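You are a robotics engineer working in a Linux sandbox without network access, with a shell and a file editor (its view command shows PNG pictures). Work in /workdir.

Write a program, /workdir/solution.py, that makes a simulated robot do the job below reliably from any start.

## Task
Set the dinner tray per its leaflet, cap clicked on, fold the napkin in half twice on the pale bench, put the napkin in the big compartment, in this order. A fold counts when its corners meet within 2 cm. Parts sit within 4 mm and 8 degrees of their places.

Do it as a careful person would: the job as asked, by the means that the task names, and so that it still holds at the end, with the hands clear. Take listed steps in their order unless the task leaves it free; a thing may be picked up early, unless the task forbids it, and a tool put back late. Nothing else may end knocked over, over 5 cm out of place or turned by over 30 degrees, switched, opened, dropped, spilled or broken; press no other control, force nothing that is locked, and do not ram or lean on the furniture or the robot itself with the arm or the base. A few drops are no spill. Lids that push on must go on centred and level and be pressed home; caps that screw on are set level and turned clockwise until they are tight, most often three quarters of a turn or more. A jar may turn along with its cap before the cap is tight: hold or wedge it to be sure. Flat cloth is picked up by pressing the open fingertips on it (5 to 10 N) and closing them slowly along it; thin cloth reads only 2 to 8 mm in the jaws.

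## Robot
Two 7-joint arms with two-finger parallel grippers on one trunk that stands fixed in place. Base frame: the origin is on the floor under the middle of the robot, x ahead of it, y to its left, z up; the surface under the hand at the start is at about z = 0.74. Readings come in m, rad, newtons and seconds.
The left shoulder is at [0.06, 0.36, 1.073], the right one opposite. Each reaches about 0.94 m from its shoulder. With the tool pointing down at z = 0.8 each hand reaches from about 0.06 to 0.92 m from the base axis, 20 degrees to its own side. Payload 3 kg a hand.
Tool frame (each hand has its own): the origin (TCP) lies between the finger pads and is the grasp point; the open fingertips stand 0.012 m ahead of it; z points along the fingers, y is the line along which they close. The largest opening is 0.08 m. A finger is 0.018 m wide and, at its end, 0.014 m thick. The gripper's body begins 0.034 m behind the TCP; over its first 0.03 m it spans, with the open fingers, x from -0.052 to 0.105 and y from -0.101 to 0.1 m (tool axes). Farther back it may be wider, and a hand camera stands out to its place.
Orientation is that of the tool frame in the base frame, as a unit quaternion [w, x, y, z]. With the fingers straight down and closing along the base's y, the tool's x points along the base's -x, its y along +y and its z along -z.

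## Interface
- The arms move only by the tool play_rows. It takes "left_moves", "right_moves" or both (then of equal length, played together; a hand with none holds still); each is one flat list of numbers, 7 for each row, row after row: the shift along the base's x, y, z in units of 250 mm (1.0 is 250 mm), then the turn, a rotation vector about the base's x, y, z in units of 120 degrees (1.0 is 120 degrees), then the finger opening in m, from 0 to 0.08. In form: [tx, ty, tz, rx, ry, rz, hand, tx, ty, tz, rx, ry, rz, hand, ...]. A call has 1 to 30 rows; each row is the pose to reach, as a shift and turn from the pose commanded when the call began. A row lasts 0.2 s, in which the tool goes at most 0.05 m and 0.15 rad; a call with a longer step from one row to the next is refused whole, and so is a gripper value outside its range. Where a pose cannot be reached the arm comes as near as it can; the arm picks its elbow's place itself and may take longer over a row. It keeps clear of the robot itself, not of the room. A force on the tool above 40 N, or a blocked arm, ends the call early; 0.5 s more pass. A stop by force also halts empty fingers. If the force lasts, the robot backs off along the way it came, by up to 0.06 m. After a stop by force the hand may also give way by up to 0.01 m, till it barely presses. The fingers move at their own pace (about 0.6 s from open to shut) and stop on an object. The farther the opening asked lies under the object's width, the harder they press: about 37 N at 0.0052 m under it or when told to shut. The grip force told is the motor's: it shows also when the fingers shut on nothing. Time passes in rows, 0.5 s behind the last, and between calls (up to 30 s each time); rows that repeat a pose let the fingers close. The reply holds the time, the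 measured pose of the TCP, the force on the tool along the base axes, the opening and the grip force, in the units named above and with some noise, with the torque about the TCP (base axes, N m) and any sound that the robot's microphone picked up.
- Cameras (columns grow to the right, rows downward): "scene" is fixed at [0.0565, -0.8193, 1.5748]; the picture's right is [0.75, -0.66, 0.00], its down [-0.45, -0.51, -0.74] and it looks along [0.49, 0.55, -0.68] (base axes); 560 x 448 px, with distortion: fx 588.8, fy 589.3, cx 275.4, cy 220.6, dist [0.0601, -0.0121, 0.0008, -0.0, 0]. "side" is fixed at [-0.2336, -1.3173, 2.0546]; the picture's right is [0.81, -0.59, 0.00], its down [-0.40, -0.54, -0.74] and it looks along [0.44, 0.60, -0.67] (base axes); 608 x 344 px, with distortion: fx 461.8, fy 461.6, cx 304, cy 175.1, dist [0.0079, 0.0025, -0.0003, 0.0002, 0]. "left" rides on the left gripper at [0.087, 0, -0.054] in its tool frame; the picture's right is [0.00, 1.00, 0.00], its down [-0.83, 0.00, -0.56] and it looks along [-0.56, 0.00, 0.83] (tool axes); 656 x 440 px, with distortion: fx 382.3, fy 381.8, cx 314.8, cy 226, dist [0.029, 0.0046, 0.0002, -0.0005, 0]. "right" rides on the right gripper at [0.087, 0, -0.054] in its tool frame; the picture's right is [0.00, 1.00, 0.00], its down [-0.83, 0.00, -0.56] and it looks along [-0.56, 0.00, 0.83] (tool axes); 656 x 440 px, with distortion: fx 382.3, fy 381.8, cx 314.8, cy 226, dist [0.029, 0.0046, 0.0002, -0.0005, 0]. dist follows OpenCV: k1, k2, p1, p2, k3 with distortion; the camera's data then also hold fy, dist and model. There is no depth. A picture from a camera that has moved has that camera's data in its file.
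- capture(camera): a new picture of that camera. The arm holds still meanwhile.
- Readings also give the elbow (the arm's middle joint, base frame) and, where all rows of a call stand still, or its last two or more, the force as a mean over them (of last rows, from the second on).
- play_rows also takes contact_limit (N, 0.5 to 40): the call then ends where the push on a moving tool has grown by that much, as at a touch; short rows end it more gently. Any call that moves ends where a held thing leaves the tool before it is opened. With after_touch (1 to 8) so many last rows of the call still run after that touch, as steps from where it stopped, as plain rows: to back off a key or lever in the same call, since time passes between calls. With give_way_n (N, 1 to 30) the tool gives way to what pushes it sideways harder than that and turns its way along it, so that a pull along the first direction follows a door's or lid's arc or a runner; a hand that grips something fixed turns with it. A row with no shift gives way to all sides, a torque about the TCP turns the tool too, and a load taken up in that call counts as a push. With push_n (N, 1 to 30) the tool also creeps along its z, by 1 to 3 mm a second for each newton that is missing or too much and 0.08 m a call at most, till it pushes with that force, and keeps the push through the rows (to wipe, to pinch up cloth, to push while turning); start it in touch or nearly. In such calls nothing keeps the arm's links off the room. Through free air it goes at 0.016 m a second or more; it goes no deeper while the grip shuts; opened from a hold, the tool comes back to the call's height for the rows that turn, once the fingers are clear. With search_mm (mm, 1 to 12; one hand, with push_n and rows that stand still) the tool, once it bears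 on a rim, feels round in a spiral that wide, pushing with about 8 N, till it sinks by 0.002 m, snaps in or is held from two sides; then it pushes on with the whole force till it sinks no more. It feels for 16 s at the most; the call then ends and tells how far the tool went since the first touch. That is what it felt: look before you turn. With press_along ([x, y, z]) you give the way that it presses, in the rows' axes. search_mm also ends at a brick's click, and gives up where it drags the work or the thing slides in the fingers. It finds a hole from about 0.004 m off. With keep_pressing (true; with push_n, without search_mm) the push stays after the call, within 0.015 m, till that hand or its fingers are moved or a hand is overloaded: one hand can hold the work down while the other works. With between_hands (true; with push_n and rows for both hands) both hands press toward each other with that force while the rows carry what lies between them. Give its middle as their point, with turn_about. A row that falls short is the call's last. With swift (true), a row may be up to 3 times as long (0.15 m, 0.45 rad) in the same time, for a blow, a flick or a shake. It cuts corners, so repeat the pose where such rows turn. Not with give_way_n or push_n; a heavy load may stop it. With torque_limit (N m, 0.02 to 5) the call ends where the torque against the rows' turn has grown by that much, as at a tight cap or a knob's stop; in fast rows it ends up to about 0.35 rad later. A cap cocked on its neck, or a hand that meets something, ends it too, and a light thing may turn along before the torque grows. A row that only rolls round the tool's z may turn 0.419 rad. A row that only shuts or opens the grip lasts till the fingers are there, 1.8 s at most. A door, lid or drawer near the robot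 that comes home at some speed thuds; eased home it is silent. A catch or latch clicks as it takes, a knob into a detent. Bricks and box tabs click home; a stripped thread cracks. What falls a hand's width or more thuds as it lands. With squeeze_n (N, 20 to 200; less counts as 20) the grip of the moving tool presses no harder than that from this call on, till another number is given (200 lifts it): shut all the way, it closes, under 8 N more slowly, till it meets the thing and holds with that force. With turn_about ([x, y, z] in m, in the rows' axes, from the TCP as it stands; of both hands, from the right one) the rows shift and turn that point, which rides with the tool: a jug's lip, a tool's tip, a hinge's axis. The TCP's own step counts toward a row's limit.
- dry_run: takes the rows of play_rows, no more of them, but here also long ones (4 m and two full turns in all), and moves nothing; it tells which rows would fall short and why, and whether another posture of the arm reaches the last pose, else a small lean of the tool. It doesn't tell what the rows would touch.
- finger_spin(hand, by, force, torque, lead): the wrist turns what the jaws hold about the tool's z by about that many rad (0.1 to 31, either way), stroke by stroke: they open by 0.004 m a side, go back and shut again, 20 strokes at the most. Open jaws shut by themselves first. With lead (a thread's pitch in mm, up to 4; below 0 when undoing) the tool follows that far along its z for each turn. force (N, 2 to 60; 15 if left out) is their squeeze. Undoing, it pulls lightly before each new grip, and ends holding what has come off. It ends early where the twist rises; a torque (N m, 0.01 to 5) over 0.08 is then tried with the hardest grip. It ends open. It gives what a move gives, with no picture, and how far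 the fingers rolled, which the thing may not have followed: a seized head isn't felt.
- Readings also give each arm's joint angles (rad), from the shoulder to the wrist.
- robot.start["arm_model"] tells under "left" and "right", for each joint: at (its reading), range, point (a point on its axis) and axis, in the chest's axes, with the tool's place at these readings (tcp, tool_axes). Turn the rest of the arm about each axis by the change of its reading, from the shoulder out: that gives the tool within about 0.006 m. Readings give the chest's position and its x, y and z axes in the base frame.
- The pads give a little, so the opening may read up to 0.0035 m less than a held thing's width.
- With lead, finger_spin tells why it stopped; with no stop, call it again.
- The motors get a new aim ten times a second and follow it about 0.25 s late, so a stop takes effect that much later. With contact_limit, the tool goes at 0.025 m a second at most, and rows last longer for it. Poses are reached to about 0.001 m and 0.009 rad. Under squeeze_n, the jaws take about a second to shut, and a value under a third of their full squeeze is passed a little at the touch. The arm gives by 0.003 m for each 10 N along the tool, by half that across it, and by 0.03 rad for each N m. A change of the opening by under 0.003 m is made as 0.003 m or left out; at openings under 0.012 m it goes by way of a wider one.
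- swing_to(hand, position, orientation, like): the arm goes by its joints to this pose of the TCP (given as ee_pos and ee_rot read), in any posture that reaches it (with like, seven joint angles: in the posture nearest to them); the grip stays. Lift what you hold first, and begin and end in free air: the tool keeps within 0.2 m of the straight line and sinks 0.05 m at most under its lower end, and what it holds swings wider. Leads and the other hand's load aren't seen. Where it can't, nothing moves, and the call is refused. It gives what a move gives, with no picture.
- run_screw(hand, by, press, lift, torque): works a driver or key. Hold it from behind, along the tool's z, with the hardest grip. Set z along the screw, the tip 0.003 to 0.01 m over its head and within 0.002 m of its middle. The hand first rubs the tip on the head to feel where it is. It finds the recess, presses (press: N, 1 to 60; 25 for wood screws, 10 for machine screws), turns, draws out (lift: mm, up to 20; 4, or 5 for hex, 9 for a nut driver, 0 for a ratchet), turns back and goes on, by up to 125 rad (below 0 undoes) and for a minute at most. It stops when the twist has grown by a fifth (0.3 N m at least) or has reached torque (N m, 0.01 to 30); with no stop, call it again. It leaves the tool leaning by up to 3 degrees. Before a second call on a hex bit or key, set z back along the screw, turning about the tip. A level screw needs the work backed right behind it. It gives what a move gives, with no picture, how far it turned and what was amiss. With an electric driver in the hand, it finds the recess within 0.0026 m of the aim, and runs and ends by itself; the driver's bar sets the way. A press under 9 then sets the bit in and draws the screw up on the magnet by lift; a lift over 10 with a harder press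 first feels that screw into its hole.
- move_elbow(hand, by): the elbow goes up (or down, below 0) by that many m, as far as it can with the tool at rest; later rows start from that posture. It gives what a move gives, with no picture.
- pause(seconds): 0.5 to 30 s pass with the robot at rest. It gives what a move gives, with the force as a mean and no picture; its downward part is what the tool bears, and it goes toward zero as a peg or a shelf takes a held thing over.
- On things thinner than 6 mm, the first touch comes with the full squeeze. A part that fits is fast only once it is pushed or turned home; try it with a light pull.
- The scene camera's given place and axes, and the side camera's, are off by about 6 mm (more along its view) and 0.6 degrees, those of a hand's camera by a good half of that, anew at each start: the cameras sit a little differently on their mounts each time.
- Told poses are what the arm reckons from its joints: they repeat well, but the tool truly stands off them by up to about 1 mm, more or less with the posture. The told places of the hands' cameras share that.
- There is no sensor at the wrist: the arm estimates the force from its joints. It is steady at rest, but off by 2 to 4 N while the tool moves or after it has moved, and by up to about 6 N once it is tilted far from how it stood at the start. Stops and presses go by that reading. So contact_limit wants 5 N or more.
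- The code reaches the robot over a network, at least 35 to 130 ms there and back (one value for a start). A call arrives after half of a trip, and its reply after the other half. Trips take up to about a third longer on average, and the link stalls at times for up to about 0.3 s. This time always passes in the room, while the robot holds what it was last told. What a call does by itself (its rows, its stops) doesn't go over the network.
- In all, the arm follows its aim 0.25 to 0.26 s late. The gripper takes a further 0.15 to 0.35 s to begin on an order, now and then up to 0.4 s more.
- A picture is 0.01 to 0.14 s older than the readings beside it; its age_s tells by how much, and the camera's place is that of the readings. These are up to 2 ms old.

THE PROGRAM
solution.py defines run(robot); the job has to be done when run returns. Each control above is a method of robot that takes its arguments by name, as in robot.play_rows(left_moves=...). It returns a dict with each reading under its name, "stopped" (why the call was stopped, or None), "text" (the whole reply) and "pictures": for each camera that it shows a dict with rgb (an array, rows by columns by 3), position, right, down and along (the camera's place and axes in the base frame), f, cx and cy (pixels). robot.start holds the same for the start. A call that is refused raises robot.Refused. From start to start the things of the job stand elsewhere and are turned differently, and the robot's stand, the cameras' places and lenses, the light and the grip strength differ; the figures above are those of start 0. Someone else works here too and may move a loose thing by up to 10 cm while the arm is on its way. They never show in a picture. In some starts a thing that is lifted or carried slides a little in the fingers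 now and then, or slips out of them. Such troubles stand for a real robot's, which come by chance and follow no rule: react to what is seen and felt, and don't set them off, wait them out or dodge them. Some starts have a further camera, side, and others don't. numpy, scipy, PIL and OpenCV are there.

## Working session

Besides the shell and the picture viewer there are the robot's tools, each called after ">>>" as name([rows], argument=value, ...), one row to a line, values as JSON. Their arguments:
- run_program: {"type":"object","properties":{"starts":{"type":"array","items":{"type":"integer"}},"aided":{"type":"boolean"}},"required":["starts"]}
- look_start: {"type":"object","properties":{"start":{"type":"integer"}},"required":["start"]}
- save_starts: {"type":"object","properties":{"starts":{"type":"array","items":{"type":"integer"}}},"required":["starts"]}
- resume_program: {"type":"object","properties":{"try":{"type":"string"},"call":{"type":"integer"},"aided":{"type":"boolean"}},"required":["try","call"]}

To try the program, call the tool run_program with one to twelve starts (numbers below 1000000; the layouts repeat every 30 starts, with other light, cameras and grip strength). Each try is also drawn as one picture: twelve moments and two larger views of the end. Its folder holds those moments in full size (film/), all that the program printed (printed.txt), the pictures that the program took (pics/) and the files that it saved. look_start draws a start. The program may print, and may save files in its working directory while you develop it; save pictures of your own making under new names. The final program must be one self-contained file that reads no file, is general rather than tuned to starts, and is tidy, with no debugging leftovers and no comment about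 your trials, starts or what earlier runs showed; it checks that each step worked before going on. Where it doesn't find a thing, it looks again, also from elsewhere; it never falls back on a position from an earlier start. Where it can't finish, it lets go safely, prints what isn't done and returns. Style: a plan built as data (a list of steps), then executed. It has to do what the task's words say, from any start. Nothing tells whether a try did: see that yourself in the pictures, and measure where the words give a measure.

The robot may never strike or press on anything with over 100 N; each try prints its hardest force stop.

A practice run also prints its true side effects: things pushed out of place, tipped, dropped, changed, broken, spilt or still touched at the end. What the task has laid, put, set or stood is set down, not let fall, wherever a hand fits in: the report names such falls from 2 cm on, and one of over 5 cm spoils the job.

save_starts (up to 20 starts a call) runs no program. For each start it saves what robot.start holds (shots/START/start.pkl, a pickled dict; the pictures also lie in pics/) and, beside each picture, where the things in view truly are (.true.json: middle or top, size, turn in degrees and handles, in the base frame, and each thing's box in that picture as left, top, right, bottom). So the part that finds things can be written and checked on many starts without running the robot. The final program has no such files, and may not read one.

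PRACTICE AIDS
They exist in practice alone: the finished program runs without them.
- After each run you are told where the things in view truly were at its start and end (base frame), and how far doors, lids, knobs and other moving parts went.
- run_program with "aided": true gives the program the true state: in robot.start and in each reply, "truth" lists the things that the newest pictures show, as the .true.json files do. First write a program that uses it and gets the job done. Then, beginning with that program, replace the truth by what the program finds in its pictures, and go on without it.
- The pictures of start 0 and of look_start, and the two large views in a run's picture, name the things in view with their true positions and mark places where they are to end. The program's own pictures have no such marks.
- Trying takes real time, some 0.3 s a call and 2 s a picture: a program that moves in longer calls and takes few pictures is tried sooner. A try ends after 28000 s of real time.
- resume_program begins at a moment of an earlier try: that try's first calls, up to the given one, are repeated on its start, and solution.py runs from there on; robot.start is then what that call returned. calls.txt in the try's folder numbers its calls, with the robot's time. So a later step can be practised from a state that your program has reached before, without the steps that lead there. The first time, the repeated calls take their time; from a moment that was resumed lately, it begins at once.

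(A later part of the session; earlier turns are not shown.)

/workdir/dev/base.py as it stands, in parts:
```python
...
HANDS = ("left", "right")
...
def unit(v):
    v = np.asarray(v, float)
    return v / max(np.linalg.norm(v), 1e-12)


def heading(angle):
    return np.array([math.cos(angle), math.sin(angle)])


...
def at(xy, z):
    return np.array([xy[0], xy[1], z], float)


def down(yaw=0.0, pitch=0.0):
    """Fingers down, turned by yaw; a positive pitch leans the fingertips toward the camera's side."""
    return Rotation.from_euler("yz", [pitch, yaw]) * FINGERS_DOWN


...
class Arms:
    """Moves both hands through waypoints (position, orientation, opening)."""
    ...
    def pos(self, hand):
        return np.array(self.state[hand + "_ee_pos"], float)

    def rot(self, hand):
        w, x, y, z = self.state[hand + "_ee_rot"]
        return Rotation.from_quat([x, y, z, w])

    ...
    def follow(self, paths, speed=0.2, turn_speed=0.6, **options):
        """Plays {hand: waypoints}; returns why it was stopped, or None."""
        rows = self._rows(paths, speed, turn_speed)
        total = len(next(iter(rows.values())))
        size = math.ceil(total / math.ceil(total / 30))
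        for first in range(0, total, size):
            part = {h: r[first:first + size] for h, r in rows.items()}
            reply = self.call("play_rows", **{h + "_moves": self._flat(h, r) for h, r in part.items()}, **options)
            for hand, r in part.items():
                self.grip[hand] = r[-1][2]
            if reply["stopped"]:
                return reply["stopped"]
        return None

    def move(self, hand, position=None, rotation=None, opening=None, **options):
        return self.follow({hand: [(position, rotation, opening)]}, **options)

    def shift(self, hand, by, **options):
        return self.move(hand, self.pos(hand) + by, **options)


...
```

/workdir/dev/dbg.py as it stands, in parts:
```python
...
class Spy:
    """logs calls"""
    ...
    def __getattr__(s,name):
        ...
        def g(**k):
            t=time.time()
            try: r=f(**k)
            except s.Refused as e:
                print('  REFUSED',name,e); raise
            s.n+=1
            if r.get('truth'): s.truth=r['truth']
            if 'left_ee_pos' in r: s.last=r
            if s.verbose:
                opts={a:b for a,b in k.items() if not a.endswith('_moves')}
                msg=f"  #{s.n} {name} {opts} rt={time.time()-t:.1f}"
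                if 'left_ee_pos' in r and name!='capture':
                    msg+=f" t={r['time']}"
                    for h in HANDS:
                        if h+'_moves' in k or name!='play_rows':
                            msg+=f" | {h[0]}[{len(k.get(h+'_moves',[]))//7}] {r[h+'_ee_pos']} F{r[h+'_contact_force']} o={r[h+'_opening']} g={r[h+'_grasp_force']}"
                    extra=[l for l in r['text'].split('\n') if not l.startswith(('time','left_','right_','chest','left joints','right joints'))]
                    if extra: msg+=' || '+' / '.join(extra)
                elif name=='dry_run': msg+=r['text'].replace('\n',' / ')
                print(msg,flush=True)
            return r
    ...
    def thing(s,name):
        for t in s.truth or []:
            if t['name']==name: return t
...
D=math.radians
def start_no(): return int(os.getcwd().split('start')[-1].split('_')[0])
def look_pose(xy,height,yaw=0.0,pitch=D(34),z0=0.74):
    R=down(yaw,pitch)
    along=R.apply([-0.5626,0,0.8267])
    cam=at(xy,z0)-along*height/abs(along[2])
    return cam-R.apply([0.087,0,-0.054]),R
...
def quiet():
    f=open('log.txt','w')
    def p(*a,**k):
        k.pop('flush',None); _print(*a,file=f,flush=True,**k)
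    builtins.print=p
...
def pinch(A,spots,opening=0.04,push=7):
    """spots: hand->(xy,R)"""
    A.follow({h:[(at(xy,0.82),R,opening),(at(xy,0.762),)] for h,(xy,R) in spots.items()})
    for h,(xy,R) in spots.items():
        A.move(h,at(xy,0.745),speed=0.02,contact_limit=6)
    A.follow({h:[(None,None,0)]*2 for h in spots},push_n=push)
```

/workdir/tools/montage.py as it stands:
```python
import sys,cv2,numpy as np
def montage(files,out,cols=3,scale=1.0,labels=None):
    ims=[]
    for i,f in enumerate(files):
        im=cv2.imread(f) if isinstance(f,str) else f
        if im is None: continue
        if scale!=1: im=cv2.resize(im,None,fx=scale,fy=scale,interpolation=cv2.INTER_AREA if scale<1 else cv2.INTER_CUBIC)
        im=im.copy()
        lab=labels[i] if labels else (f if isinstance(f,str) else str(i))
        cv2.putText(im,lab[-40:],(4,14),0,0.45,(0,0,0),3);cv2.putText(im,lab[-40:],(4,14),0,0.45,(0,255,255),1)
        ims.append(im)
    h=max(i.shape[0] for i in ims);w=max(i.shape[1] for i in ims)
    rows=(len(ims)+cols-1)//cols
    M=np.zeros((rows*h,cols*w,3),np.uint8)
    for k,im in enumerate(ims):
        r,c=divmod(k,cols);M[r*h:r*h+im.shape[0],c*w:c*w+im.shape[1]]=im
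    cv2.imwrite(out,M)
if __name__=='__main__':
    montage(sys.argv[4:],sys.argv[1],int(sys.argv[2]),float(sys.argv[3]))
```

>>> run_program(starts=[3,4,5,7,8,9], aided=true)

```text
start 3: the program ran to its end; ended at 46 s after 27 calls; force stops 0; side effects: none; picture: runs/006_start3/film.png
truly, at the start (base frame, m): tea cup middle [0.434, 0.193, 0.78], turned -90.0 degrees; dipping dish middle [0.434, 0.111, 0.757], turned -90.0 degrees; vinegar flask middle [0.433, 0.035, 0.779], turned -90.0 degrees; tea cup lid middle [0.512, 0.152, 0.758], turned -90.0 degrees; walnut chopstick middle [0.345, 0.113, 0.759], turned -90.0 degrees; walnut chopstick middle [0.379, 0.113, 0.759], turned -90.0 degrees; flask cap middle [0.511, 0.062, 0.754], turned -90.0 degrees; napkin middle [0.672, 0.265, 0.757], its own corners [[0.613, 0.327, 0.741], [0.594, 0.187, 0.741], [0.751, 0.199, 0.741], [0.734, 0.344, 0.741]], 25% lying open; pale bench top [0.696, -0.25, 0.74], turned -90.0 degrees; big compartment top [0.576, -0.525, 0.745], turned -90.0 degrees; dinner tray leaflet middle [0.826, -0.26, 0.873], turned -95.0 degrees; grey prep tray middle [0.437, 0.113, 0.748], turned -90.0 degrees; bamboo peg middle [0.509, 0.525, 0.791], turned -90.0 degrees; bamboo peg middle [0.553, 0.525, 0.791], turned -90.0 degrees; bamboo peg middle [0.465, 0.525, 0.791], turned -90.0 degrees; bamboo peg middle [0.597, 0.525, 0.791], turned -90.0 degrees
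truly, at the end (base frame, m): tea cup middle [0.434, 0.193, 0.78], turned -90.0 degrees; dipping dish middle [0.434, 0.111, 0.757], turned -90.0 degrees; vinegar flask middle [0.433, 0.035, 0.779], turned -90.0 degrees; tea cup lid middle [0.512, 0.152, 0.758], turned -90.0 degrees; walnut chopstick middle [0.345, 0.113, 0.759], turned -90.0 degrees; walnut chopstick middle [0.379, 0.113, 0.759], turned -90.0 degrees; flask cap middle [0.511, 0.062, 0.754], turned -90.0 degrees; napkin middle [0.444, -0.186, 0.745], its own corners [[0.612, -0.277, 0.741], [0.345, -0.373, 0.747], [0.44, -0.089, 0.757], [0.469, -0.025, 0.741]], 70% lying open; pale bench top [0.696, -0.25, 0.74], turned -90.0 degrees; big compartment top [0.576, -0.525, 0.745], turned -90.0 degrees; dinner tray middle [0.521, -0.525, 0.748], turned -90.0 degrees; bamboo peg middle [0.465, 0.525, 0.791], turned -90.0 degrees; bamboo peg middle [0.509, 0.525, 0.791], turned -90.0 degrees; bamboo peg middle [0.553, 0.525, 0.791], turned -90.0 degrees; grey prep tray middle [0.437, 0.113, 0.748], turned -90.0 degrees; bamboo peg middle [0.597, 0.525, 0.791], turned -90.0 degrees

start 4: the program ran to its end; ended at 46 s after 27 calls; force stops 0; side effects: none; picture: runs/006_start4/film.png
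truly, at the start (base frame, m): tea cup middle [0.45, 0.169, 0.78], turned -92.0 degrees; dipping dish middle [0.447, 0.087, 0.757], turned -92.0 degrees; vinegar flask middle [0.444, 0.012, 0.779], turned -92.0 degrees; tea cup lid middle [0.526, 0.127, 0.758], turned -92.0 degrees; walnut chopstick middle [0.358, 0.093, 0.759], turned -92.0 degrees; walnut chopstick middle [0.392, 0.091, 0.759], turned -92.0 degrees; flask cap middle [0.523, 0.037, 0.754], turned -92.0 degrees; napkin middle [0.672, 0.264, 0.757], its own corners [[0.613, 0.327, 0.741], [0.594, 0.187, 0.741], [0.751, 0.198, 0.741], [0.734, 0.344, 0.741]], 25% lying open; pale bench top [0.696, -0.25, 0.74], turned -90.0 degrees; big compartment top [0.576, -0.525, 0.745], turned -90.0 degrees; grey prep tray middle [0.45, 0.089, 0.748], turned -92.0 degrees; dinner tray leaflet middle [0.847, -0.306, 0.873], turned -97.0 degrees; dinner tray middle [0.521, -0.525, 0.748], turned -90.0 degrees; bamboo peg middle [0.509, 0.525, 0.791], turned -90.0 degrees; bamboo peg middle [0.465, 0.525, 0.791], turned -90.0 degrees; bamboo peg middle [0.553, 0.525, 0.791], turned -90.0 degrees
truly, at the end (base frame, m): tea cup middle [0.45, 0.169, 0.78], turned -92.0 degrees; dipping dish middle [0.447, 0.087, 0.757], turned -92.0 degrees; vinegar flask middle [0.444, 0.012, 0.779], turned -92.0 degrees; tea cup lid middle [0.526, 0.127, 0.758], turned -92.0 degrees; walnut chopstick middle [0.358, 0.093, 0.759], turned -92.0 degrees; walnut chopstick middle [0.392, 0.091, 0.759], turned -92.0 degrees; flask cap middle [0.51, -0.016, 0.754], turned 12.0 degrees; napkin middle [0.507, -0.287, 0.753], its own corners [[0.504, -0.283, 0.741], [0.338, -0.344, 0.741], [0.603, -0.375, 0.741], [0.527, -0.116, 0.741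]], 41% lying open; pale bench top [0.696, -0.25, 0.74], turned -90.0 degrees; big compartment top [0.576, -0.525, 0.745], turned -90.0 degrees; dinner tray middle [0.521, -0.525, 0.748], turned -90.0 degrees; grey prep tray middle [0.45, 0.089, 0.748], turned -92.0 degrees; bamboo peg middle [0.597, 0.525, 0.791], turned -90.0 degrees; peg block middle [0.531, 0.547, 0.749], turned -90.0 degrees; bamboo peg middle [0.597, 0.57, 0.791], turned -90.0 degrees; chopstick cup middle [0.686, 0.548, 0.79], turned -90.0 degrees

start 5: the program crashed; ended at 19 s after 15 calls; force stops 0; side effects: none; picture: runs/006_start5/film.png
truly, at the start (base frame, m): tea cup middle [0.445, 0.169, 0.78], turned -91.0 degrees; dipping dish middle [0.444, 0.087, 0.757], turned -91.0 degrees; vinegar flask middle [0.442, 0.011, 0.779], turned -91.0 degrees; tea cup lid middle [0.522, 0.128, 0.758], turned -91.0 degrees; walnut chopstick middle [0.355, 0.09, 0.759], turned -91.0 degrees; walnut chopstick middle [0.389, 0.089, 0.759], turned -91.0 degrees; flask cap middle [0.521, 0.038, 0.754], turned -91.0 degrees; napkin middle [0.672, 0.264, 0.757], its own corners [[0.613, 0.327, 0.741], [0.594, 0.187, 0.741], [0.751, 0.198, 0.741], [0.734, 0.344, 0.741]], 25% lying open; pale bench top [0.696, -0.25, 0.74], turned -90.0 degrees; big compartment top [0.576, -0.525, 0.745], turned -90.0 degrees; grey prep tray middle [0.447, 0.089, 0.748], turned -91.0 degrees; dinner tray leaflet middle [0.857, -0.282, 0.873], turned -105.0 degrees; bamboo peg middle [0.509, 0.525, 0.791], turned -90.0 degrees; bamboo peg middle [0.553, 0.525, 0.791], turned -90.0 degrees; dinner tray middle [0.521, -0.525, 0.748], turned -90.0 degrees; bamboo peg middle [0.597, 0.525, 0.791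], turned -90.0 degrees
truly, at the end (base frame, m): tea cup middle [0.445, 0.169, 0.78], turned -91.0 degrees; dipping dish middle [0.444, 0.087, 0.757], turned -91.0 degrees; vinegar flask middle [0.442, 0.011, 0.779], turned -91.0 degrees; tea cup lid middle [0.522, 0.128, 0.758], turned -91.0 degrees; walnut chopstick middle [0.355, 0.09, 0.759], turned -91.0 degrees; walnut chopstick middle [0.389, 0.089, 0.759], turned -91.0 degrees; flask cap middle [0.521, 0.038, 0.754], turned -91.0 degrees; napkin middle [0.668, 0.262, 0.757], its own corners [[0.609, 0.336, 0.741], [0.578, 0.175, 0.745], [0.753, 0.199, 0.741], [0.734, 0.344, 0.741]], 29% lying open; pale bench top [0.696, -0.25, 0.74], turned -90.0 degrees; big compartment top [0.576, -0.525, 0.745], turned -90.0 degrees; grey prep tray middle [0.447, 0.089, 0.748], turned -91.0 degrees; bamboo peg middle [0.597, 0.525, 0.791], turned -90.0 degrees; chopstick cup middle [0.686, 0.548, 0.79], turned -90.0 degrees; bamboo peg middle [0.597, 0.57, 0.791], turned -90.0 degrees; bamboo peg middle [0.553, 0.57, 0.791], turned -90.0 degrees; bamboo peg middle [0.465, 0.525, 0.791], turned -90.0 degrees
Traceback (most recent call last):
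  File "solution.py", line 28, in run
    pinch(A,{'left':(spot,down(yaw))})
  File "/workdir/dev/dbg.py", line 61, in pinch
    A.move(h,at(xy,0.745),speed=0.02,contact_limit=6)
  File "/workdir/dev/base.py", line 114, in move
    return self.follow({hand: [(position, rotation, opening)]}, **options)
  File "/workdir/dev/base.py", line 106, in follow
    reply = self.call("play_rows", **{h + "_moves": self._flat(h, r) for h, r in part.items()}, **options)
  File "/workdir/dev/base.py", line 67, in call
    reply = getattr(self.robot, name)(**arguments)
  File "/workdir/dev/dbg.py", line 14, in g
    try: r=f(**k)
Refused: row 1 steps farther than a row can; nothing moved

start 7: the program ran to its end; ended at 44 s after 27 calls; force stops 0; side effects: none; picture: runs/006_start7/film.png
truly, at the start (base frame, m): tea cup middle [0.453, 0.169, 0.78], turned -91.0 degrees; dipping dish middle [0.451, 0.087, 0.757], turned -91.0 degrees; vinegar flask middle [0.449, 0.011, 0.779], turned -91.0 degrees; tea cup lid middle [0.53, 0.127, 0.758], turned -91.0 degrees; walnut chopstick middle [0.362, 0.091, 0.759], turned -91.0 degrees; walnut chopstick middle [0.396, 0.09, 0.759], turned -91.0 degrees; flask cap middle [0.528, 0.037, 0.754], turned -91.0 degrees; napkin middle [0.672, 0.265, 0.757], its own corners [[0.613, 0.327, 0.741], [0.594, 0.187, 0.741], [0.751, 0.199, 0.741], [0.734, 0.344, 0.741]], 25% lying open; pale bench top [0.696, -0.25, 0.74], turned -90.0 degrees; big compartment top [0.576, -0.525, 0.745], turned -90.0 degrees; dinner tray leaflet middle [0.846, -0.253, 0.873], turned -84.0 degrees; grey prep tray middle [0.454, 0.089, 0.748], turned -91.0 degrees; dinner tray middle [0.521, -0.525, 0.748], turned -90.0 degrees; chopstick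 cup middle [0.686, 0.548, 0.79], turned -90.0 degrees
truly, at the end (base frame, m): tea cup middle [0.453, 0.169, 0.78], turned -91.0 degrees; dipping dish middle [0.451, 0.087, 0.757], turned -91.0 degrees; tea cup lid middle [0.53, 0.127, 0.758], turned -91.0 degrees; walnut chopstick middle [0.362, 0.091, 0.759], turned -91.0 degrees; walnut chopstick middle [0.396, 0.09, 0.759], turned -91.0 degrees; flask cap middle [0.528, 0.037, 0.754], turned -91.0 degrees; napkin middle [0.494, -0.076, 0.752], its own corners [[0.352, -0.061, 0.756], [0.508, -0.07, 0.74], [0.629, -0.096, 0.757], [0.536, 0.01, 0.745]], 38% lying open; pale bench top [0.696, -0.25, 0.74], turned -90.0 degrees; big compartment top [0.576, -0.525, 0.745], turned -90.0 degrees; dinner tray middle [0.521, -0.525, 0.748], turned -90.0 degrees; bamboo peg middle [0.465, 0.525, 0.791], turned -90.0 degrees; bamboo peg middle [0.509, 0.525, 0.791], turned -90.0 degrees; bamboo peg middle [0.553, 0.525, 0.791], turned -90.0 degrees; bamboo peg middle [0.597, 0.525, 0.791], turned -90.0 degrees; bamboo peg middle [0.465, 0.57, 0.791], turned -90.0 degrees; grey prep tray middle [0.454, 0.089, 0.748], turned -91.0 degrees

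start 8: the program ran to its end; ended at 51 s after 27 calls; force stops 0; side effects: none; picture: runs/006_start8/film.png
truly, at the start (base frame, m): tea cup middle [0.448, 0.187, 0.78], turned -91.0 degrees; dipping dish middle [0.447, 0.105, 0.757], turned -91.0 degrees; vinegar flask middle [0.447, 0.029, 0.779], turned -91.0 degrees; tea cup lid middle [0.526, 0.146, 0.758], turned -91.0 degrees; walnut chopstick middle [0.358, 0.108, 0.759], turned -91.0 degrees; walnut chopstick middle [0.392, 0.108, 0.759], turned -91.0 degrees; flask cap middle [0.525, 0.056, 0.754], turned -91.0 degrees; napkin middle [0.672, 0.265, 0.757], its own corners [[0.613, 0.327, 0.741], [0.594, 0.187, 0.741], [0.751, 0.199, 0.741], [0.734, 0.344, 0.741]], 25% lying open; pale bench top [0.696, -0.25, 0.74], turned -90.0 degrees; big compartment top [0.576, -0.525, 0.745], turned -90.0 degrees; grey prep tray middle [0.45, 0.107, 0.748], turned -91.0 degrees; dinner tray leaflet middle [0.857, -0.216, 0.873], turned -100.0 degrees; bamboo peg middle [0.509, 0.525, 0.791], turned -90.0 degrees; bamboo peg middle [0.465, 0.525, 0.791], turned -90.0 degrees; bamboo peg middle [0.553, 0.525, 0.791], turned -90.0 degrees; bamboo peg middle [0.597, 0.525, 0.791], turned -90.0 degrees
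truly, at the end (base frame, m): tea cup middle [0.448, 0.187, 0.78], turned -91.0 degrees; dipping dish middle [0.447, 0.105, 0.757], turned -91.0 degrees; vinegar flask middle [0.447, 0.029, 0.779], turned -91.0 degrees; tea cup lid middle [0.526, 0.146, 0.758], turned -91.0 degrees; walnut chopstick middle [0.358, 0.108, 0.759], turned -91.0 degrees; walnut chopstick middle [0.392, 0.108, 0.759], turned -91.0 degrees; flask cap middle [0.525, 0.056, 0.754], turned -91.0 degrees; napkin middle [0.674, 0.264, 0.754], its own corners [[0.6, 0.331, 0.741], [0.587, 0.185, 0.741], [0.754, 0.199, 0.741], [0.764, 0.344, 0.741]], 30% lying open; pale bench top [0.696, -0.25, 0.74], turned -90.0 degrees; big compartment top [0.576, -0.525, 0.745], turned -90.0 degrees; bamboo peg middle [0.465, 0.525, 0.791], turned -90.0 degrees; bamboo peg middle [0.509, 0.525, 0.791], turned -90.0 degrees; bamboo peg middle [0.553, 0.525, 0.791], turned -90.0 degrees; grey prep tray middle [0.45, 0.107, 0.748], turned -91.0 degrees; bamboo peg middle [0.597, 0.525, 0.791], turned -90.0 degrees; bamboo peg middle [0.465, 0.57, 0.791], turned -90.0 degrees

start 9: the program ran to its end; ended at 51 s after 27 calls; force stops 0; side effects: none; picture: runs/006_start9/film.png
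truly, at the start (base frame, m): tea cup middle [0.429, 0.186, 0.78], turned -89.0 degrees; dipping dish middle [0.43, 0.104, 0.757], turned -89.0 degrees; vinegar flask middle [0.431, 0.028, 0.779], turned -89.0 degrees; tea cup lid middle [0.507, 0.147, 0.758], turned -89.0 degrees; walnut chopstick middle [0.341, 0.105, 0.759], turned -89.0 degrees; walnut chopstick middle [0.375, 0.105, 0.759], turned -89.0 degrees; flask cap middle [0.508, 0.057, 0.754], turned -89.0 degrees; napkin middle [0.672, 0.265, 0.757], its own corners [[0.613, 0.327, 0.741], [0.594, 0.187, 0.741], [0.751, 0.199, 0.741], [0.734, 0.344, 0.741]], 25% lying open; pale bench top [0.696, -0.25, 0.74], turned -90.0 degrees; big compartment top [0.576, -0.525, 0.745], turned -90.0 degrees; dinner tray leaflet middle [0.87, -0.243, 0.873], turned -84.0 degrees; bamboo peg middle [0.597, 0.525, 0.791], turned -90.0 degrees; bamboo peg middle [0.553, 0.525, 0.791], turned -90.0 degrees; dinner tray middle [0.521, -0.525, 0.748], turned -90.0 degrees; bamboo peg middle [0.509, 0.525, 0.791], turned -90.0 degrees; chopstick cup middle [0.686, 0.548, 0.79], turned -90.0 degrees
truly, at the end (base frame, m): tea cup middle [0.429, 0.186, 0.78], turned -89.0 degrees; dipping dish middle [0.43, 0.104, 0.757], turned -89.0 degrees; vinegar flask middle [0.431, 0.028, 0.779], turned -89.0 degrees; tea cup lid middle [0.507, 0.147, 0.758], turned -89.0 degrees; walnut chopstick middle [0.341, 0.105, 0.759], turned -89.0 degrees; walnut chopstick middle [0.375, 0.105, 0.759], turned -89.0 degrees; flask cap middle [0.508, 0.057, 0.754], turned -89.0 degrees; napkin middle [0.673, 0.267, 0.754], its own corners [[0.599, 0.324, 0.741], [0.581, 0.185, 0.741], [0.753, 0.198, 0.741], [0.77, 0.344, 0.741]],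 31% lying open; pale bench top [0.696, -0.25, 0.74], turned -90.0 degrees; big compartment top [0.576, -0.525, 0.745], turned -90.0 degrees; bamboo peg middle [0.465, 0.525, 0.791], turned -90.0 degrees; bamboo peg middle [0.509, 0.525, 0.791], turned -90.0 degrees; bamboo peg middle [0.553, 0.525, 0.791], turned -90.0 degrees; grey prep tray middle [0.433, 0.106, 0.748], turned -89.0 degrees; bamboo peg middle [0.597, 0.525, 0.791], turned -90.0 degrees; bamboo peg middle [0.465, 0.57, 0.791], turned -90.0 degrees
```

```bash
cd /workdir; cat runs/006_start3/log.txt | cut -c1-330; python3 tools/montage.py view/m1.png 6 0.5 $(for s in 3 4 5 7 8 9; do ls runs/006_start$s/pics/*.png | grep -v 000_ | grep -v side | tail -n +2;  done)
```

```text
  #1 play_rows {} rt=2.0 t=2.3 | l[8] [0.5493, 0.4999, 1.0499] F[-1.3, -2.4, 1.5] o=0.08 g=0.1
  #2 capture {'camera': 'left'} rt=1.3
napkin ([[0.613, 0.327, 0.741], [0.594, 0.187, 0.741], [0.751, 0.199, 0.741], [0.734, 0.344, 0.741]], 0.804, 0.25)
  #3 play_rows {} rt=2.2 t=4.6 | r[8] [0.4997, -0.0008, 1.0001] F[2.5, 0.6, -0.7] o=0.04 g=0.0
  #4 play_rows {} rt=1.9 t=6.7 | r[7] [0.6096, 0.2032, 0.8995] F[1.5, 1.1, -0.1] o=0.04 g=0.1
  #5 play_rows {} rt=3.5 t=8.5 | r[5] [0.6148, 0.1955, 0.7623] F[1.3, 2.9, -0.2] o=0.036 g=0.0
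  #6 play_rows {'contact_limit': 6} rt=6.2 t=10.2 | r[5] [0.6147, 0.1957, 0.754] F[0.7, 1.8, 2.3] o=0.036 g=0.0 || stopped in row 5 (right hand): the force on the tool changed by as much as was asked; the commanded pose now lies on the row's line, as far along as the tool got
  #7 play_rows {'push_n': 7} rt=5.1 t=11.6 | r[2] [0.6154, 0.1956, 0.7561] F[2.3, 1.0, 5.8] o=0.0016 g=41.1
  #8 capture {'camera': 'right'} rt=1.5
napkin ([[0.609, 0.336, 0.741], [0.589, 0.179, 0.741], [0.752, 0.199, 0.741], [0.734, 0.344, 0.741]], 0.805, 0.28)
  #9 play_rows {} rt=9.9 t=14.1 | r[9] [0.5986, 0.0293, 0.7971] F[2.3, 2.0, 0.7] o=0.0014 g=41.0
  #10 play_rows {} rt=7.3 t=16.1 | l[7] [0.6679, 0.2714, 0.996] F[-1.9, -1.1, -0.3] o=0.08 g=0.1
  #11 capture {'camera': 'left'} rt=1.6
napkin ([[0.558, 0.321, 0.741], [0.568, 0.017, 0.78], [0.781, 0.205, 0.741], [0.764, 0.316, 0.741]], 0.792, 0.55)
  #12 play_rows {} rt=8.9 t=19.4 | l[13] [0.7614, 0.2018, 0.8998] F[-2.4, -0.3, 1.3] o=0.04 g=0.0
  #13 play_rows {} rt=4.8 t=20.7 | l[4] [0.7605, 0.2003, 0.7621] F[-2.0, -1.9, 0.8] o=0.04 g=0.2
  #14 play_rows {'contact_limit': 6} rt=4.7 t=22.2 | l[5] [0.7611, 0.1999, 0.7546] F[-0.5, -1.2, 2.7] o=0.04 g=0.0 || stopped in row 5 (left hand): the force on the tool changed by as much as was asked; the commanded pose now lies on the row's line, as far along as the tool got
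  #15 play_rows {'push_n': 7} rt=19.4 t=28.0 | l[2] [0.7614, 0.2001, 0.7543] F[-0.5, 1.1, 7.1] o=0.0023 g=4.5
  #16 capture {'camera': 'left'} rt=1.7
napkin ([[0.558, 0.321, 0.741], [0.567, 0.017, 0.78], [0.789, 0.194, 0.741], [0.769, 0.31, 0.741]], 0.79, 0.56)
  #17 play_rows {} rt=2.9 t=29.1 | l[2] [0.7603, 0.1991, 0.8015] F[-1.5, -1.0, 0.7] o=0.0022 g=4.1
  #18 capture {'camera': 'left'} rt=1.3
napkin ([[0.558, 0.321, 0.741], [0.568, 0.016, 0.78], [0.799, 0.184, 0.741], [0.771, 0.31, 0.741]], 0.804, 0.58)
  #19 play_rows {} rt=18.7 t=35.2 | l[26] [0.6205, -0.0818, 1.0604] F[-0.8, 0.1, 1.1] o=0.0022 g=4.0 | r[26] [0.6198, -0.3373, 1.0602] F[1.1, 3.1, 0.6] o=0.0014 g=41.3
  #20 capture {'camera': 'side'} rt=1.6
napkin ([[0.629, -0.254, 0.741], [0.616, -0.371, 1.039], [0.65, -0.089, 0.955], [0.564, -0.047, 0.868]], 1.06, 0.19)
  #21 capture {'camera': 'scene'} rt=1.1
napkin ([[0.629, -0.254, 0.741], [0.621, -0.371, 1.039], [0.644, -0.092, 0.953], [0.562, -0.043, 0.869]], 1.06, 0.19)
  #22 play_rows {} rt=12.7 t=39.3 | l[17] [0.3498, -0.0821, 0.7645] F[-0.2, 0.0, 1.7] o=0.0023 g=3.8 | r[17] [0.351, -0.338, 0.7663] F[2.4, 1.0, 4.2] o=0.0014 g=40.5
  #23 capture {'camera': 'side'} rt=1.2
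napkin ([[0.612, -0.277, 0.741], [0.346, -0.367, 0.756], [0.44, -0.088, 0.756], [0.469, -0.025, 0.741]], 0.766, 0.69)
  #24 play_rows {} rt=3.3 t=41.2 | l[7] [0.3297, -0.0826, 0.7944] F[-1.2, -0.4, 0.0] o=0.0403 g=0.0 | r[7] [0.3328, -0.3377, 0.7915] F[3.2, 1.2, -0.4] o=0.0404 g=0.0 || right hand out of reach, approached as far as the arm can: row 2 (row 2: joint 4 at its end (1 is at the shoulder); short by 0.005 m and 0.0 rad)
  #25 play_rows {} rt=3.1 t=44.8 | l[14] [0.4501, 0.301, 1.0504] F[-1.7, -1.3, 1.1] o=0.0403 g=0.0
  #26 play_rows {} rt=1.5 t=46.4 | r[14] [0.3363, -0.3357, 0.7955] F[1.4, -0.2, 0.3] o=0.08 g=0.1 || right hand out of reach, approached as far as the arm can: row 1 (row 1: the arm would meet the robot's body; short by 0.023 m and 0.087 rad)
  #27 capture {'camera': 'right'} rt=1.4
napkin ([[0.612, -0.277, 0.741], [0.345, -0.373, 0.747], [0.44, -0.089, 0.757], [0.469, -0.025, 0.741]], 0.767, 0.7)
```

View /workdir/view/m1.png

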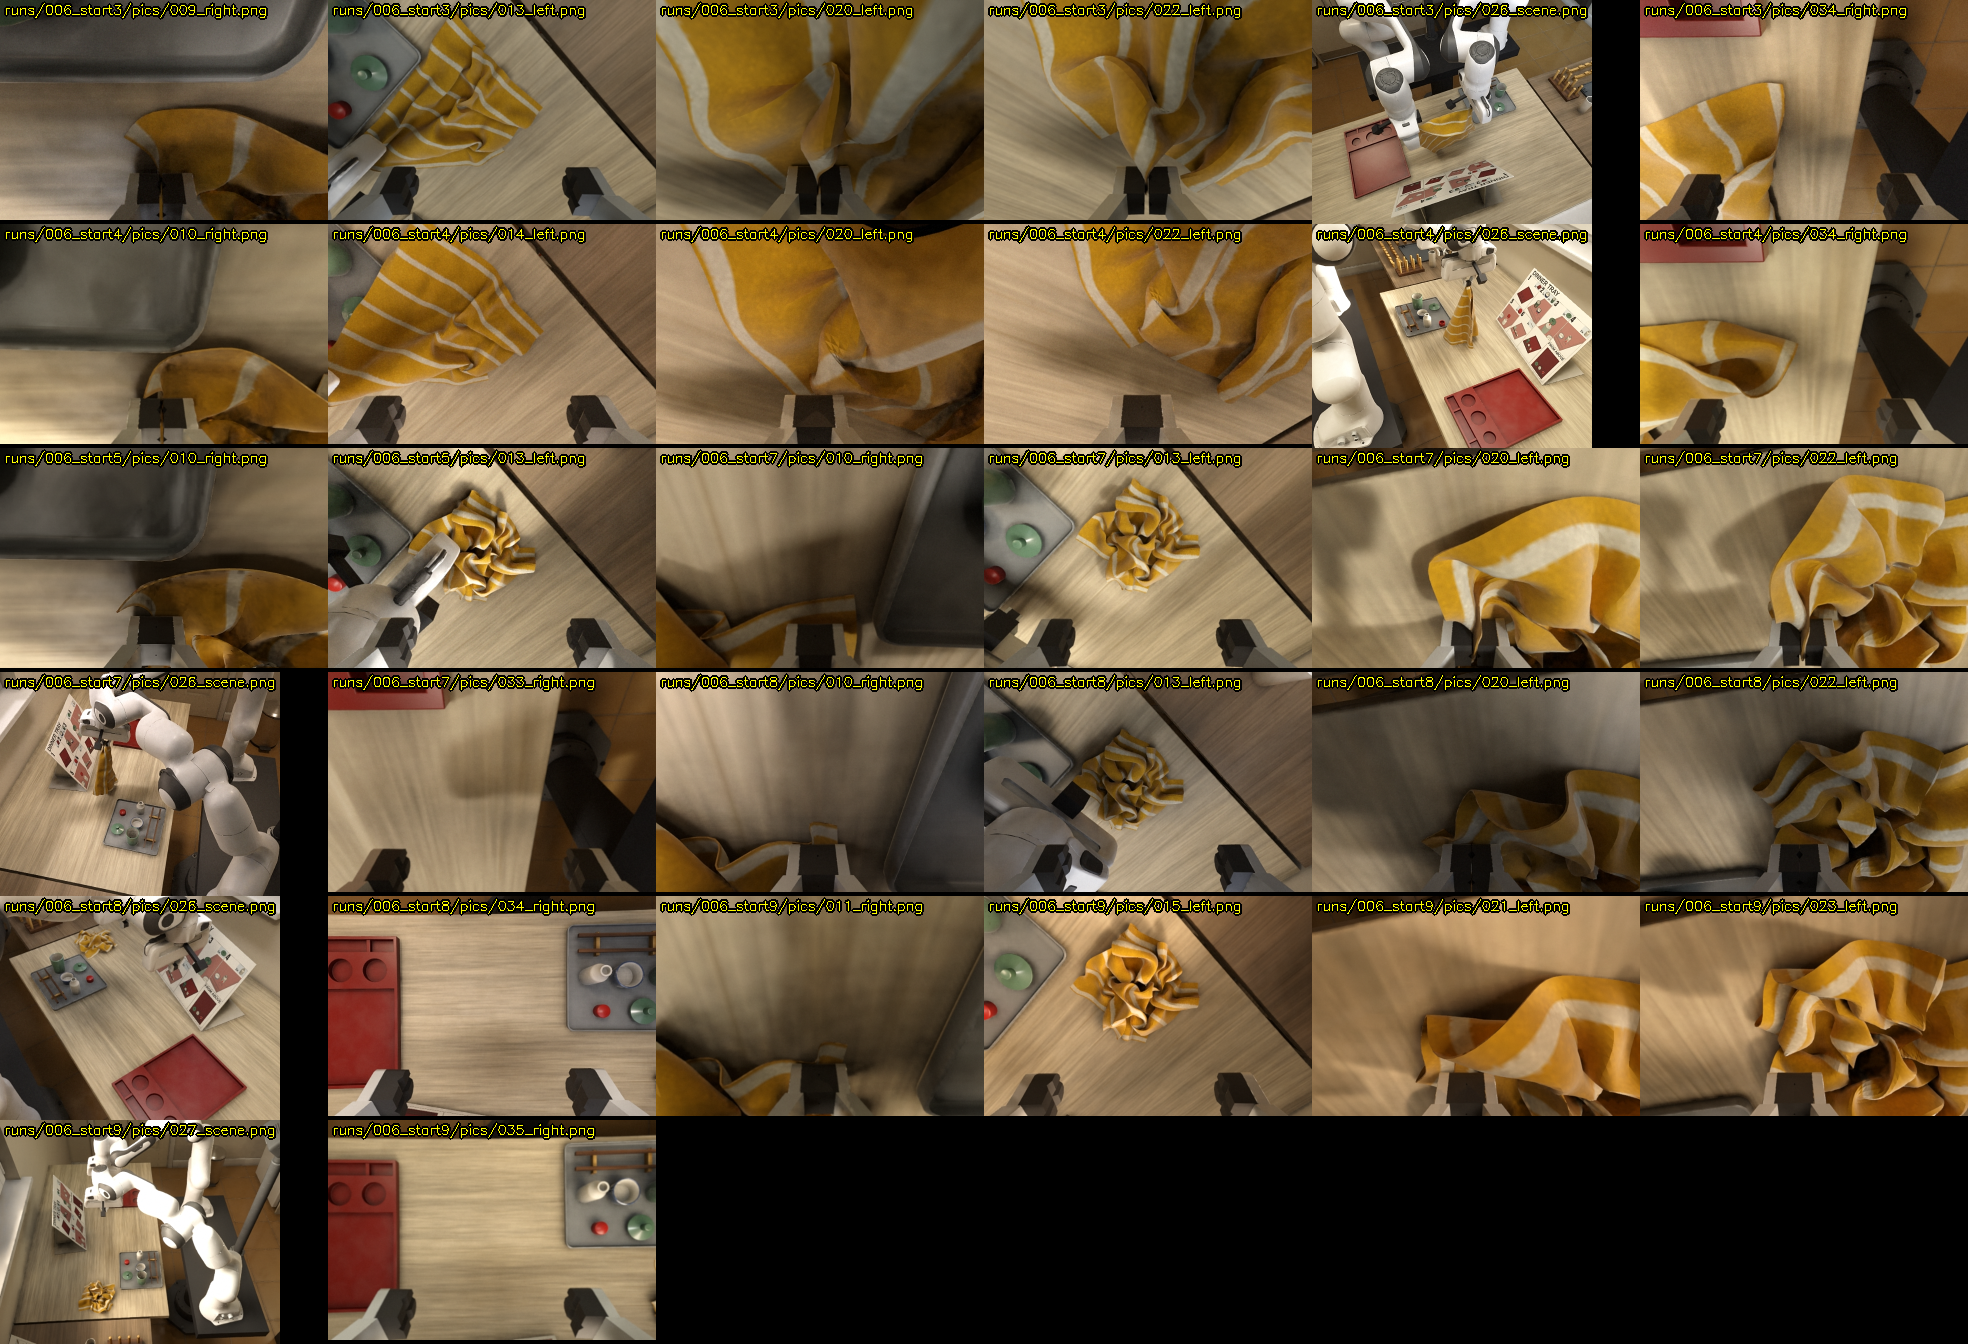

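```bash
cd /workdir; for s in 4 5 7 8 9; do echo == $s; grep -E "^  #(6|7|9|14|15|17) " runs/006_start$s/log.txt | sed 's/the force on the tool changed.*//' | cut -c1-260; done; python3 tools/montage.py view/m1.png 3 1 runs/006_start3/pics/013_left.png runs/006_start4/pics/014_left.png runs/006_start3/pics/009_right.png  runs/006_start7/pics/010_right.png runs/006_start3/pics/020_left.png runs/006_start4/pics/020_left.png
```

```text
== 4
  #6 play_rows {'contact_limit': 6} rt=6.3 t=11.2 | r[5] [0.6143, 0.1963, 0.7538] F[0.8, 0.0, 1.0] o=0.0361 g=0.0 || stopped in row 5 (right hand): 
  #7 play_rows {'push_n': 7} rt=6.8 t=12.8 | r[2] [0.6149, 0.1964, 0.7565] F[0.6, 1.4, 5.3] o=0.0016 g=43.0
  #9 play_rows {} rt=10.4 t=15.4 | r[9] [0.5792, 0.0584, 0.8664] F[1.5, 2.3, -2.0] o=0.0016 g=43.1
  #14 play_rows {'contact_limit': 6} rt=3.8 t=25.8 | l[7] [0.7458, 0.1801, 0.7724] F[1.0, 1.2, 0.5] o=0.04 g=0.1 || left hand out of reach, approached as far as the arm can: row 1 (row 1: the arm would meet the other arm; short by 0.004 m and 0.0 rad)
  #15 play_rows {'push_n': 7} rt=4.1 t=27.2 | l[2] [0.7453, 0.1803, 0.7694] F[1.0, 0.4, 0.7] o=0.0 g=32.7
  #17 play_rows {} rt=3.1 t=28.4 | l[2] [0.7448, 0.1803, 0.8195] F[0.0, 0.0, -0.6] o=0.0 g=32.9
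== 5
  #6 play_rows {'contact_limit': 6} rt=6.2 t=10.0 | r[5] [0.615, 0.1959, 0.7541] F[-0.4, -0.5, -0.7] o=0.036 g=0.1 || stopped in row 5 (right hand): 
  #7 play_rows {'push_n': 7} rt=9.4 t=12.6 | r[2] [0.6154, 0.1961, 0.7539] F[-1.4, -0.5, 6.5] o=0.0 g=28.0
  #9 play_rows {} rt=3.5 t=13.9 | r[13] [0.6108, 0.1803, 0.7936] F[0.1, 0.4, -1.3] o=0.0 g=28.0 || stopped in row 3 (right hand): the held thing left the tool; the commanded pose is now the measured one
  #14 play_rows {'contact_limit': 6} rt=2.2 t=19.0 | l[25] [0.6483, 0.3094, 1.0042] F[-0.1, -0.4, -0.5] o=0.04 g=0.1 || left hand out of reach, approached as far as the arm can: row 1 (row 1: the arm would meet the other arm; short by 0.004 m and 0.0 rad)
== 7
  #6 play_rows {'contact_limit': 6} rt=4.8 t=10.9 | r[5] [0.6053, 0.2045, 0.7637] F[0.7, -0.5, 2.7] o=0.036 g=0.0 || stopped in row 3 (right hand): 
  #7 play_rows {'push_n': 7} rt=6.2 t=12.8 | r[2] [0.6056, 0.2051, 0.7595] F[0.8, -0.4, 1.2] o=0.0 g=31.3
  #9 play_rows {} rt=4.2 t=15.6 | r[10] [0.5997, 0.0295, 0.7998] F[-0.1, 1.9, -0.3] o=0.0 g=31.8
  #14 play_rows {'contact_limit': 6} rt=6.5 t=23.5 | l[5] [0.6195, 0.3089, 0.7545] F[-0.9, 0.2, 1.1] o=0.0399 g=0.1 || stopped in row 5 (left hand): 
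  #15 play_rows {'push_n': 7} rt=14.0 t=26.1 | l[2] [0.6199, 0.3085, 0.7541] F[-1.3, 0.6, 6.8] o=0.003 g=39.9
  #17 play_rows {} rt=6.2 t=27.3 | l[2] [0.6185, 0.3083, 0.8002] F[-0.8, -0.4, -2.4] o=0.003 g=40.4
== 8
  #6 play_rows {'contact_limit': 6} rt=5.5 t=10.4 | r[5] [0.6051, 0.2053, 0.7532] F[-0.1, 0.4, 0.5] o=0.0361 g=0.0 || stopped in row 4 (right hand): 
  #7 play_rows {'push_n': 7} rt=7.8 t=12.6 | r[2] [0.606, 0.2061, 0.753] F[-1.3, -0.9, 6.9] o=0.0 g=32.8
  #9 play_rows {} rt=3.3 t=13.7 | r[9] [0.6023, 0.1942, 0.7924] F[-0.8, -0.3, -1.7] o=0.0 g=32.7 || stopped in row 3 (right hand): the held thing left the tool; the commanded pose is now the measured one
  #14 play_rows {'contact_limit': 6} rt=4.4 t=21.6 | l[5] [0.6193, 0.3105, 0.7568] F[-0.7, -0.6, 1.5] o=0.04 g=0.3 || stopped in row 4 (left hand): 
  #15 play_rows {'push_n': 7} rt=21.9 t=27.3 | l[2] [0.6192, 0.3106, 0.7555] F[-2.1, -0.1, 7.0] o=0.0005 g=1.3
  #17 play_rows {} rt=2.9 t=28.4 | l[2] [0.6191, 0.312, 0.803] F[-0.2, 0.8, -2.4] o=0.0002 g=0.0
== 9
  #6 play_rows {'contact_limit': 6} rt=5.7 t=11.7 | r[5] [0.6055, 0.2059, 0.7539] F[0.3, 0.0, 1.5] o=0.0361 g=0.0 || stopped in row 5 (right hand): 
  #7 play_rows {'push_n': 7} rt=20.8 t=17.5 | r[2] [0.606, 0.2058, 0.7539] F[0.4, 1.1, 5.7] o=0.0 g=11.1
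  #9 play_rows {} rt=6.0 t=21.5 | r[13] [0.5689, -0.0301, 0.8645] F[0.9, -0.5, 0.3] o=0.0 g=12.1
  #14 play_rows {'contact_limit': 6} rt=5.0 t=29.0 | l[5] [0.6189, 0.3104, 0.7569] F[-0.1, 1.3, 2.2] o=0.04 g=0.2 || stopped in row 4 (left hand): 
  #15 play_rows {'push_n': 7} rt=6.8 t=30.6 | l[2] [0.6189, 0.3101, 0.7565] F[0.2, 0.3, 6.8] o=0.0 g=19.7
  #17 play_rows {} rt=3.4 t=31.6 | l[2] [0.6185, 0.3101, 0.8036] F[0.4, 0.5, -1.5] o=0.0 g=19.6
```

View /workdir/view/m1.png

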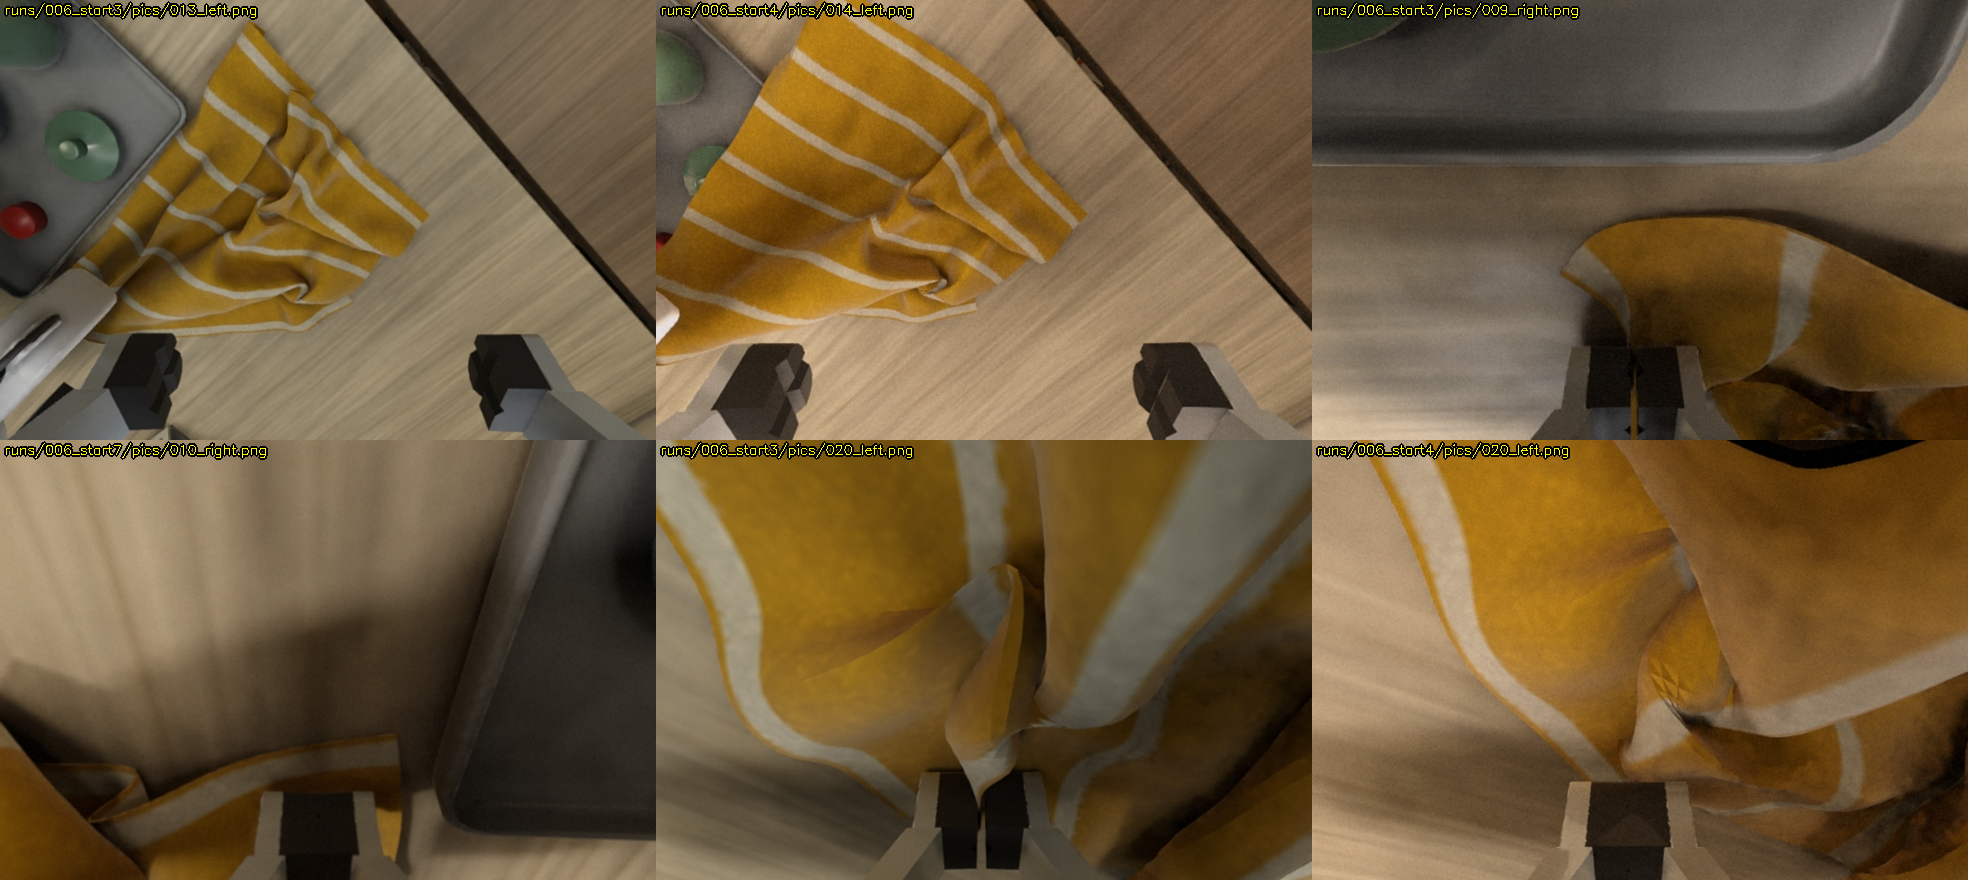

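```bash
cd /workdir; python3 - <<'E'
s=open('dev/base.py').read()
s=s.replace('''                return reply["stopped"]
        return None
''','''                return reply["stopped"]
            if any(np.linalg.norm(self.pos(h) - r[-1][0]) > 0.015 or (self.rot(h) * r[-1][1].inv()).magnitude() > 0.08
                   for h, r in part.items()) and "push_n" not in options:
                return "fell short"
        return None
''')
open('dev/base.py','w').write(s)
s=open('dev/dbg.py').read()
s=s.replace("msg+=' || '+' / '.join(extra)","msg+=' || '+' / '.join(extra).replace('the force on the tool changed by as much as was asked; the commanded pose now lies on the row\\'s line, as far along as the tool got','touch').replace('out of reach, approached as far as the arm can','SHORT')")
open('dev/dbg.py','w').write(s)
E
cat > solution.py <<'E'
import sys; sys.path.insert(0,'/workdir/dev')
from dbg import *
def run(robot):
    quiet(); robot=Spy(robot); A=Arms(robot); s=start_no()
    def cap(c):
        r=robot.capture(camera=c); t=robot.thing('napkin'); print('napkin',t and (t['own_corners'],t['top_z'],t['lies_open'])); return np.array(t['own_corners'])
    v={3:0,9:1,27:2}[s]
    A.move('left',[0.55,0.5,1.05],down(D(-45)))
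    C=cap('left')
    ins=[0.014,0.02,0.024][v]
    c1=C[1,:2]+ins
    A.move('right',[0.5,0.0,1.0],down(D(45)),0.04)
    A.move('right',at(c1,0.9))
    pinch(A,{'right':(c1,down(D(45)))},0.04)
    cap('right')
    A.follow({'right':[(A.pos('right')+[0,0,0.04],),([0.63,0.02,0.80],)]},speed=0.12)
    p,R=look_pose([0.66,0.27],0.33,D(-45),D(15))
    A.move('left',p,R,0.08)
    C=cap('left')
    u=unit(C[1,:2]-C[0,:2]); n=np.array([-u[1],u[0]])
    spot=C[0,:2]+ins*(u+n); yaw=math.atan2(*(u+n)[::-1])
    A.move('left',at(spot,0.9),down(yaw),0.04)
    pinch(A,{'left':(spot,down(yaw))})
    cap('left')
    A.shift('left',[0,0,0.05])
    cap('left')
    mid=(A.pos('left')+A.pos('right'))/2
    d=A.pos('left')-A.pos('right'); a0=math.atan2(d[1],d[0])
    def pose(m,a,w=0.30-2*ins+0.003):
        e=at(heading(a),0)*w/2
        return {'left':(m+e,down(a-D(135))),'right':(m-e,down(a-D(45)))}
    seq=[pose(at(mid,0.92),a0),pose(np.array([0.58,0.1,1.06]),(a0+D(90))/2),pose(np.array([0.55,-0.05,1.07]),D(90)),pose(np.array([0.66,-0.21,1.06]),D(90))]
    A.follow({h:[q[h] for q in seq] for h in HANDS},speed=0.15)
    cap('side');cap('scene')
    seq=[pose(np.array([0.65,-0.21,1.03]),D(90)),pose(np.array([0.38,-0.21,0.76]),D(90))]
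    A.follow({h:[q[h] for q in seq] for h in HANDS},speed=0.12)
    cap('side')
    A.follow({h:[(None,None,0.04),(A.pos(h)+[0,0,0.03],),(A.pos(h)+[0.05,0,0.2],)] for h in HANDS})
    A.move('left',[0.45,0.3,1.05],down(0))
    p,R=look_pose([0.52,-0.2],0.45)
    A.move('right',p,R,0.08)
    cap('right')
E
cat > tools/pics.sh <<'E'
#!/bin/bash
# pics.sh out cols scale filter dirs...
o=$1;c=$2;s=$3;f=$4;shift 4
python3 /workdir/tools/montage.py /workdir/view/$o.png $c $s $(for d in "$@"; do ls /workdir/runs/$d/pics/*.png | grep -v /000_ | grep -E "$f"; done)
E
chmod +x tools/pics.sh
```

```text
(no output)
```

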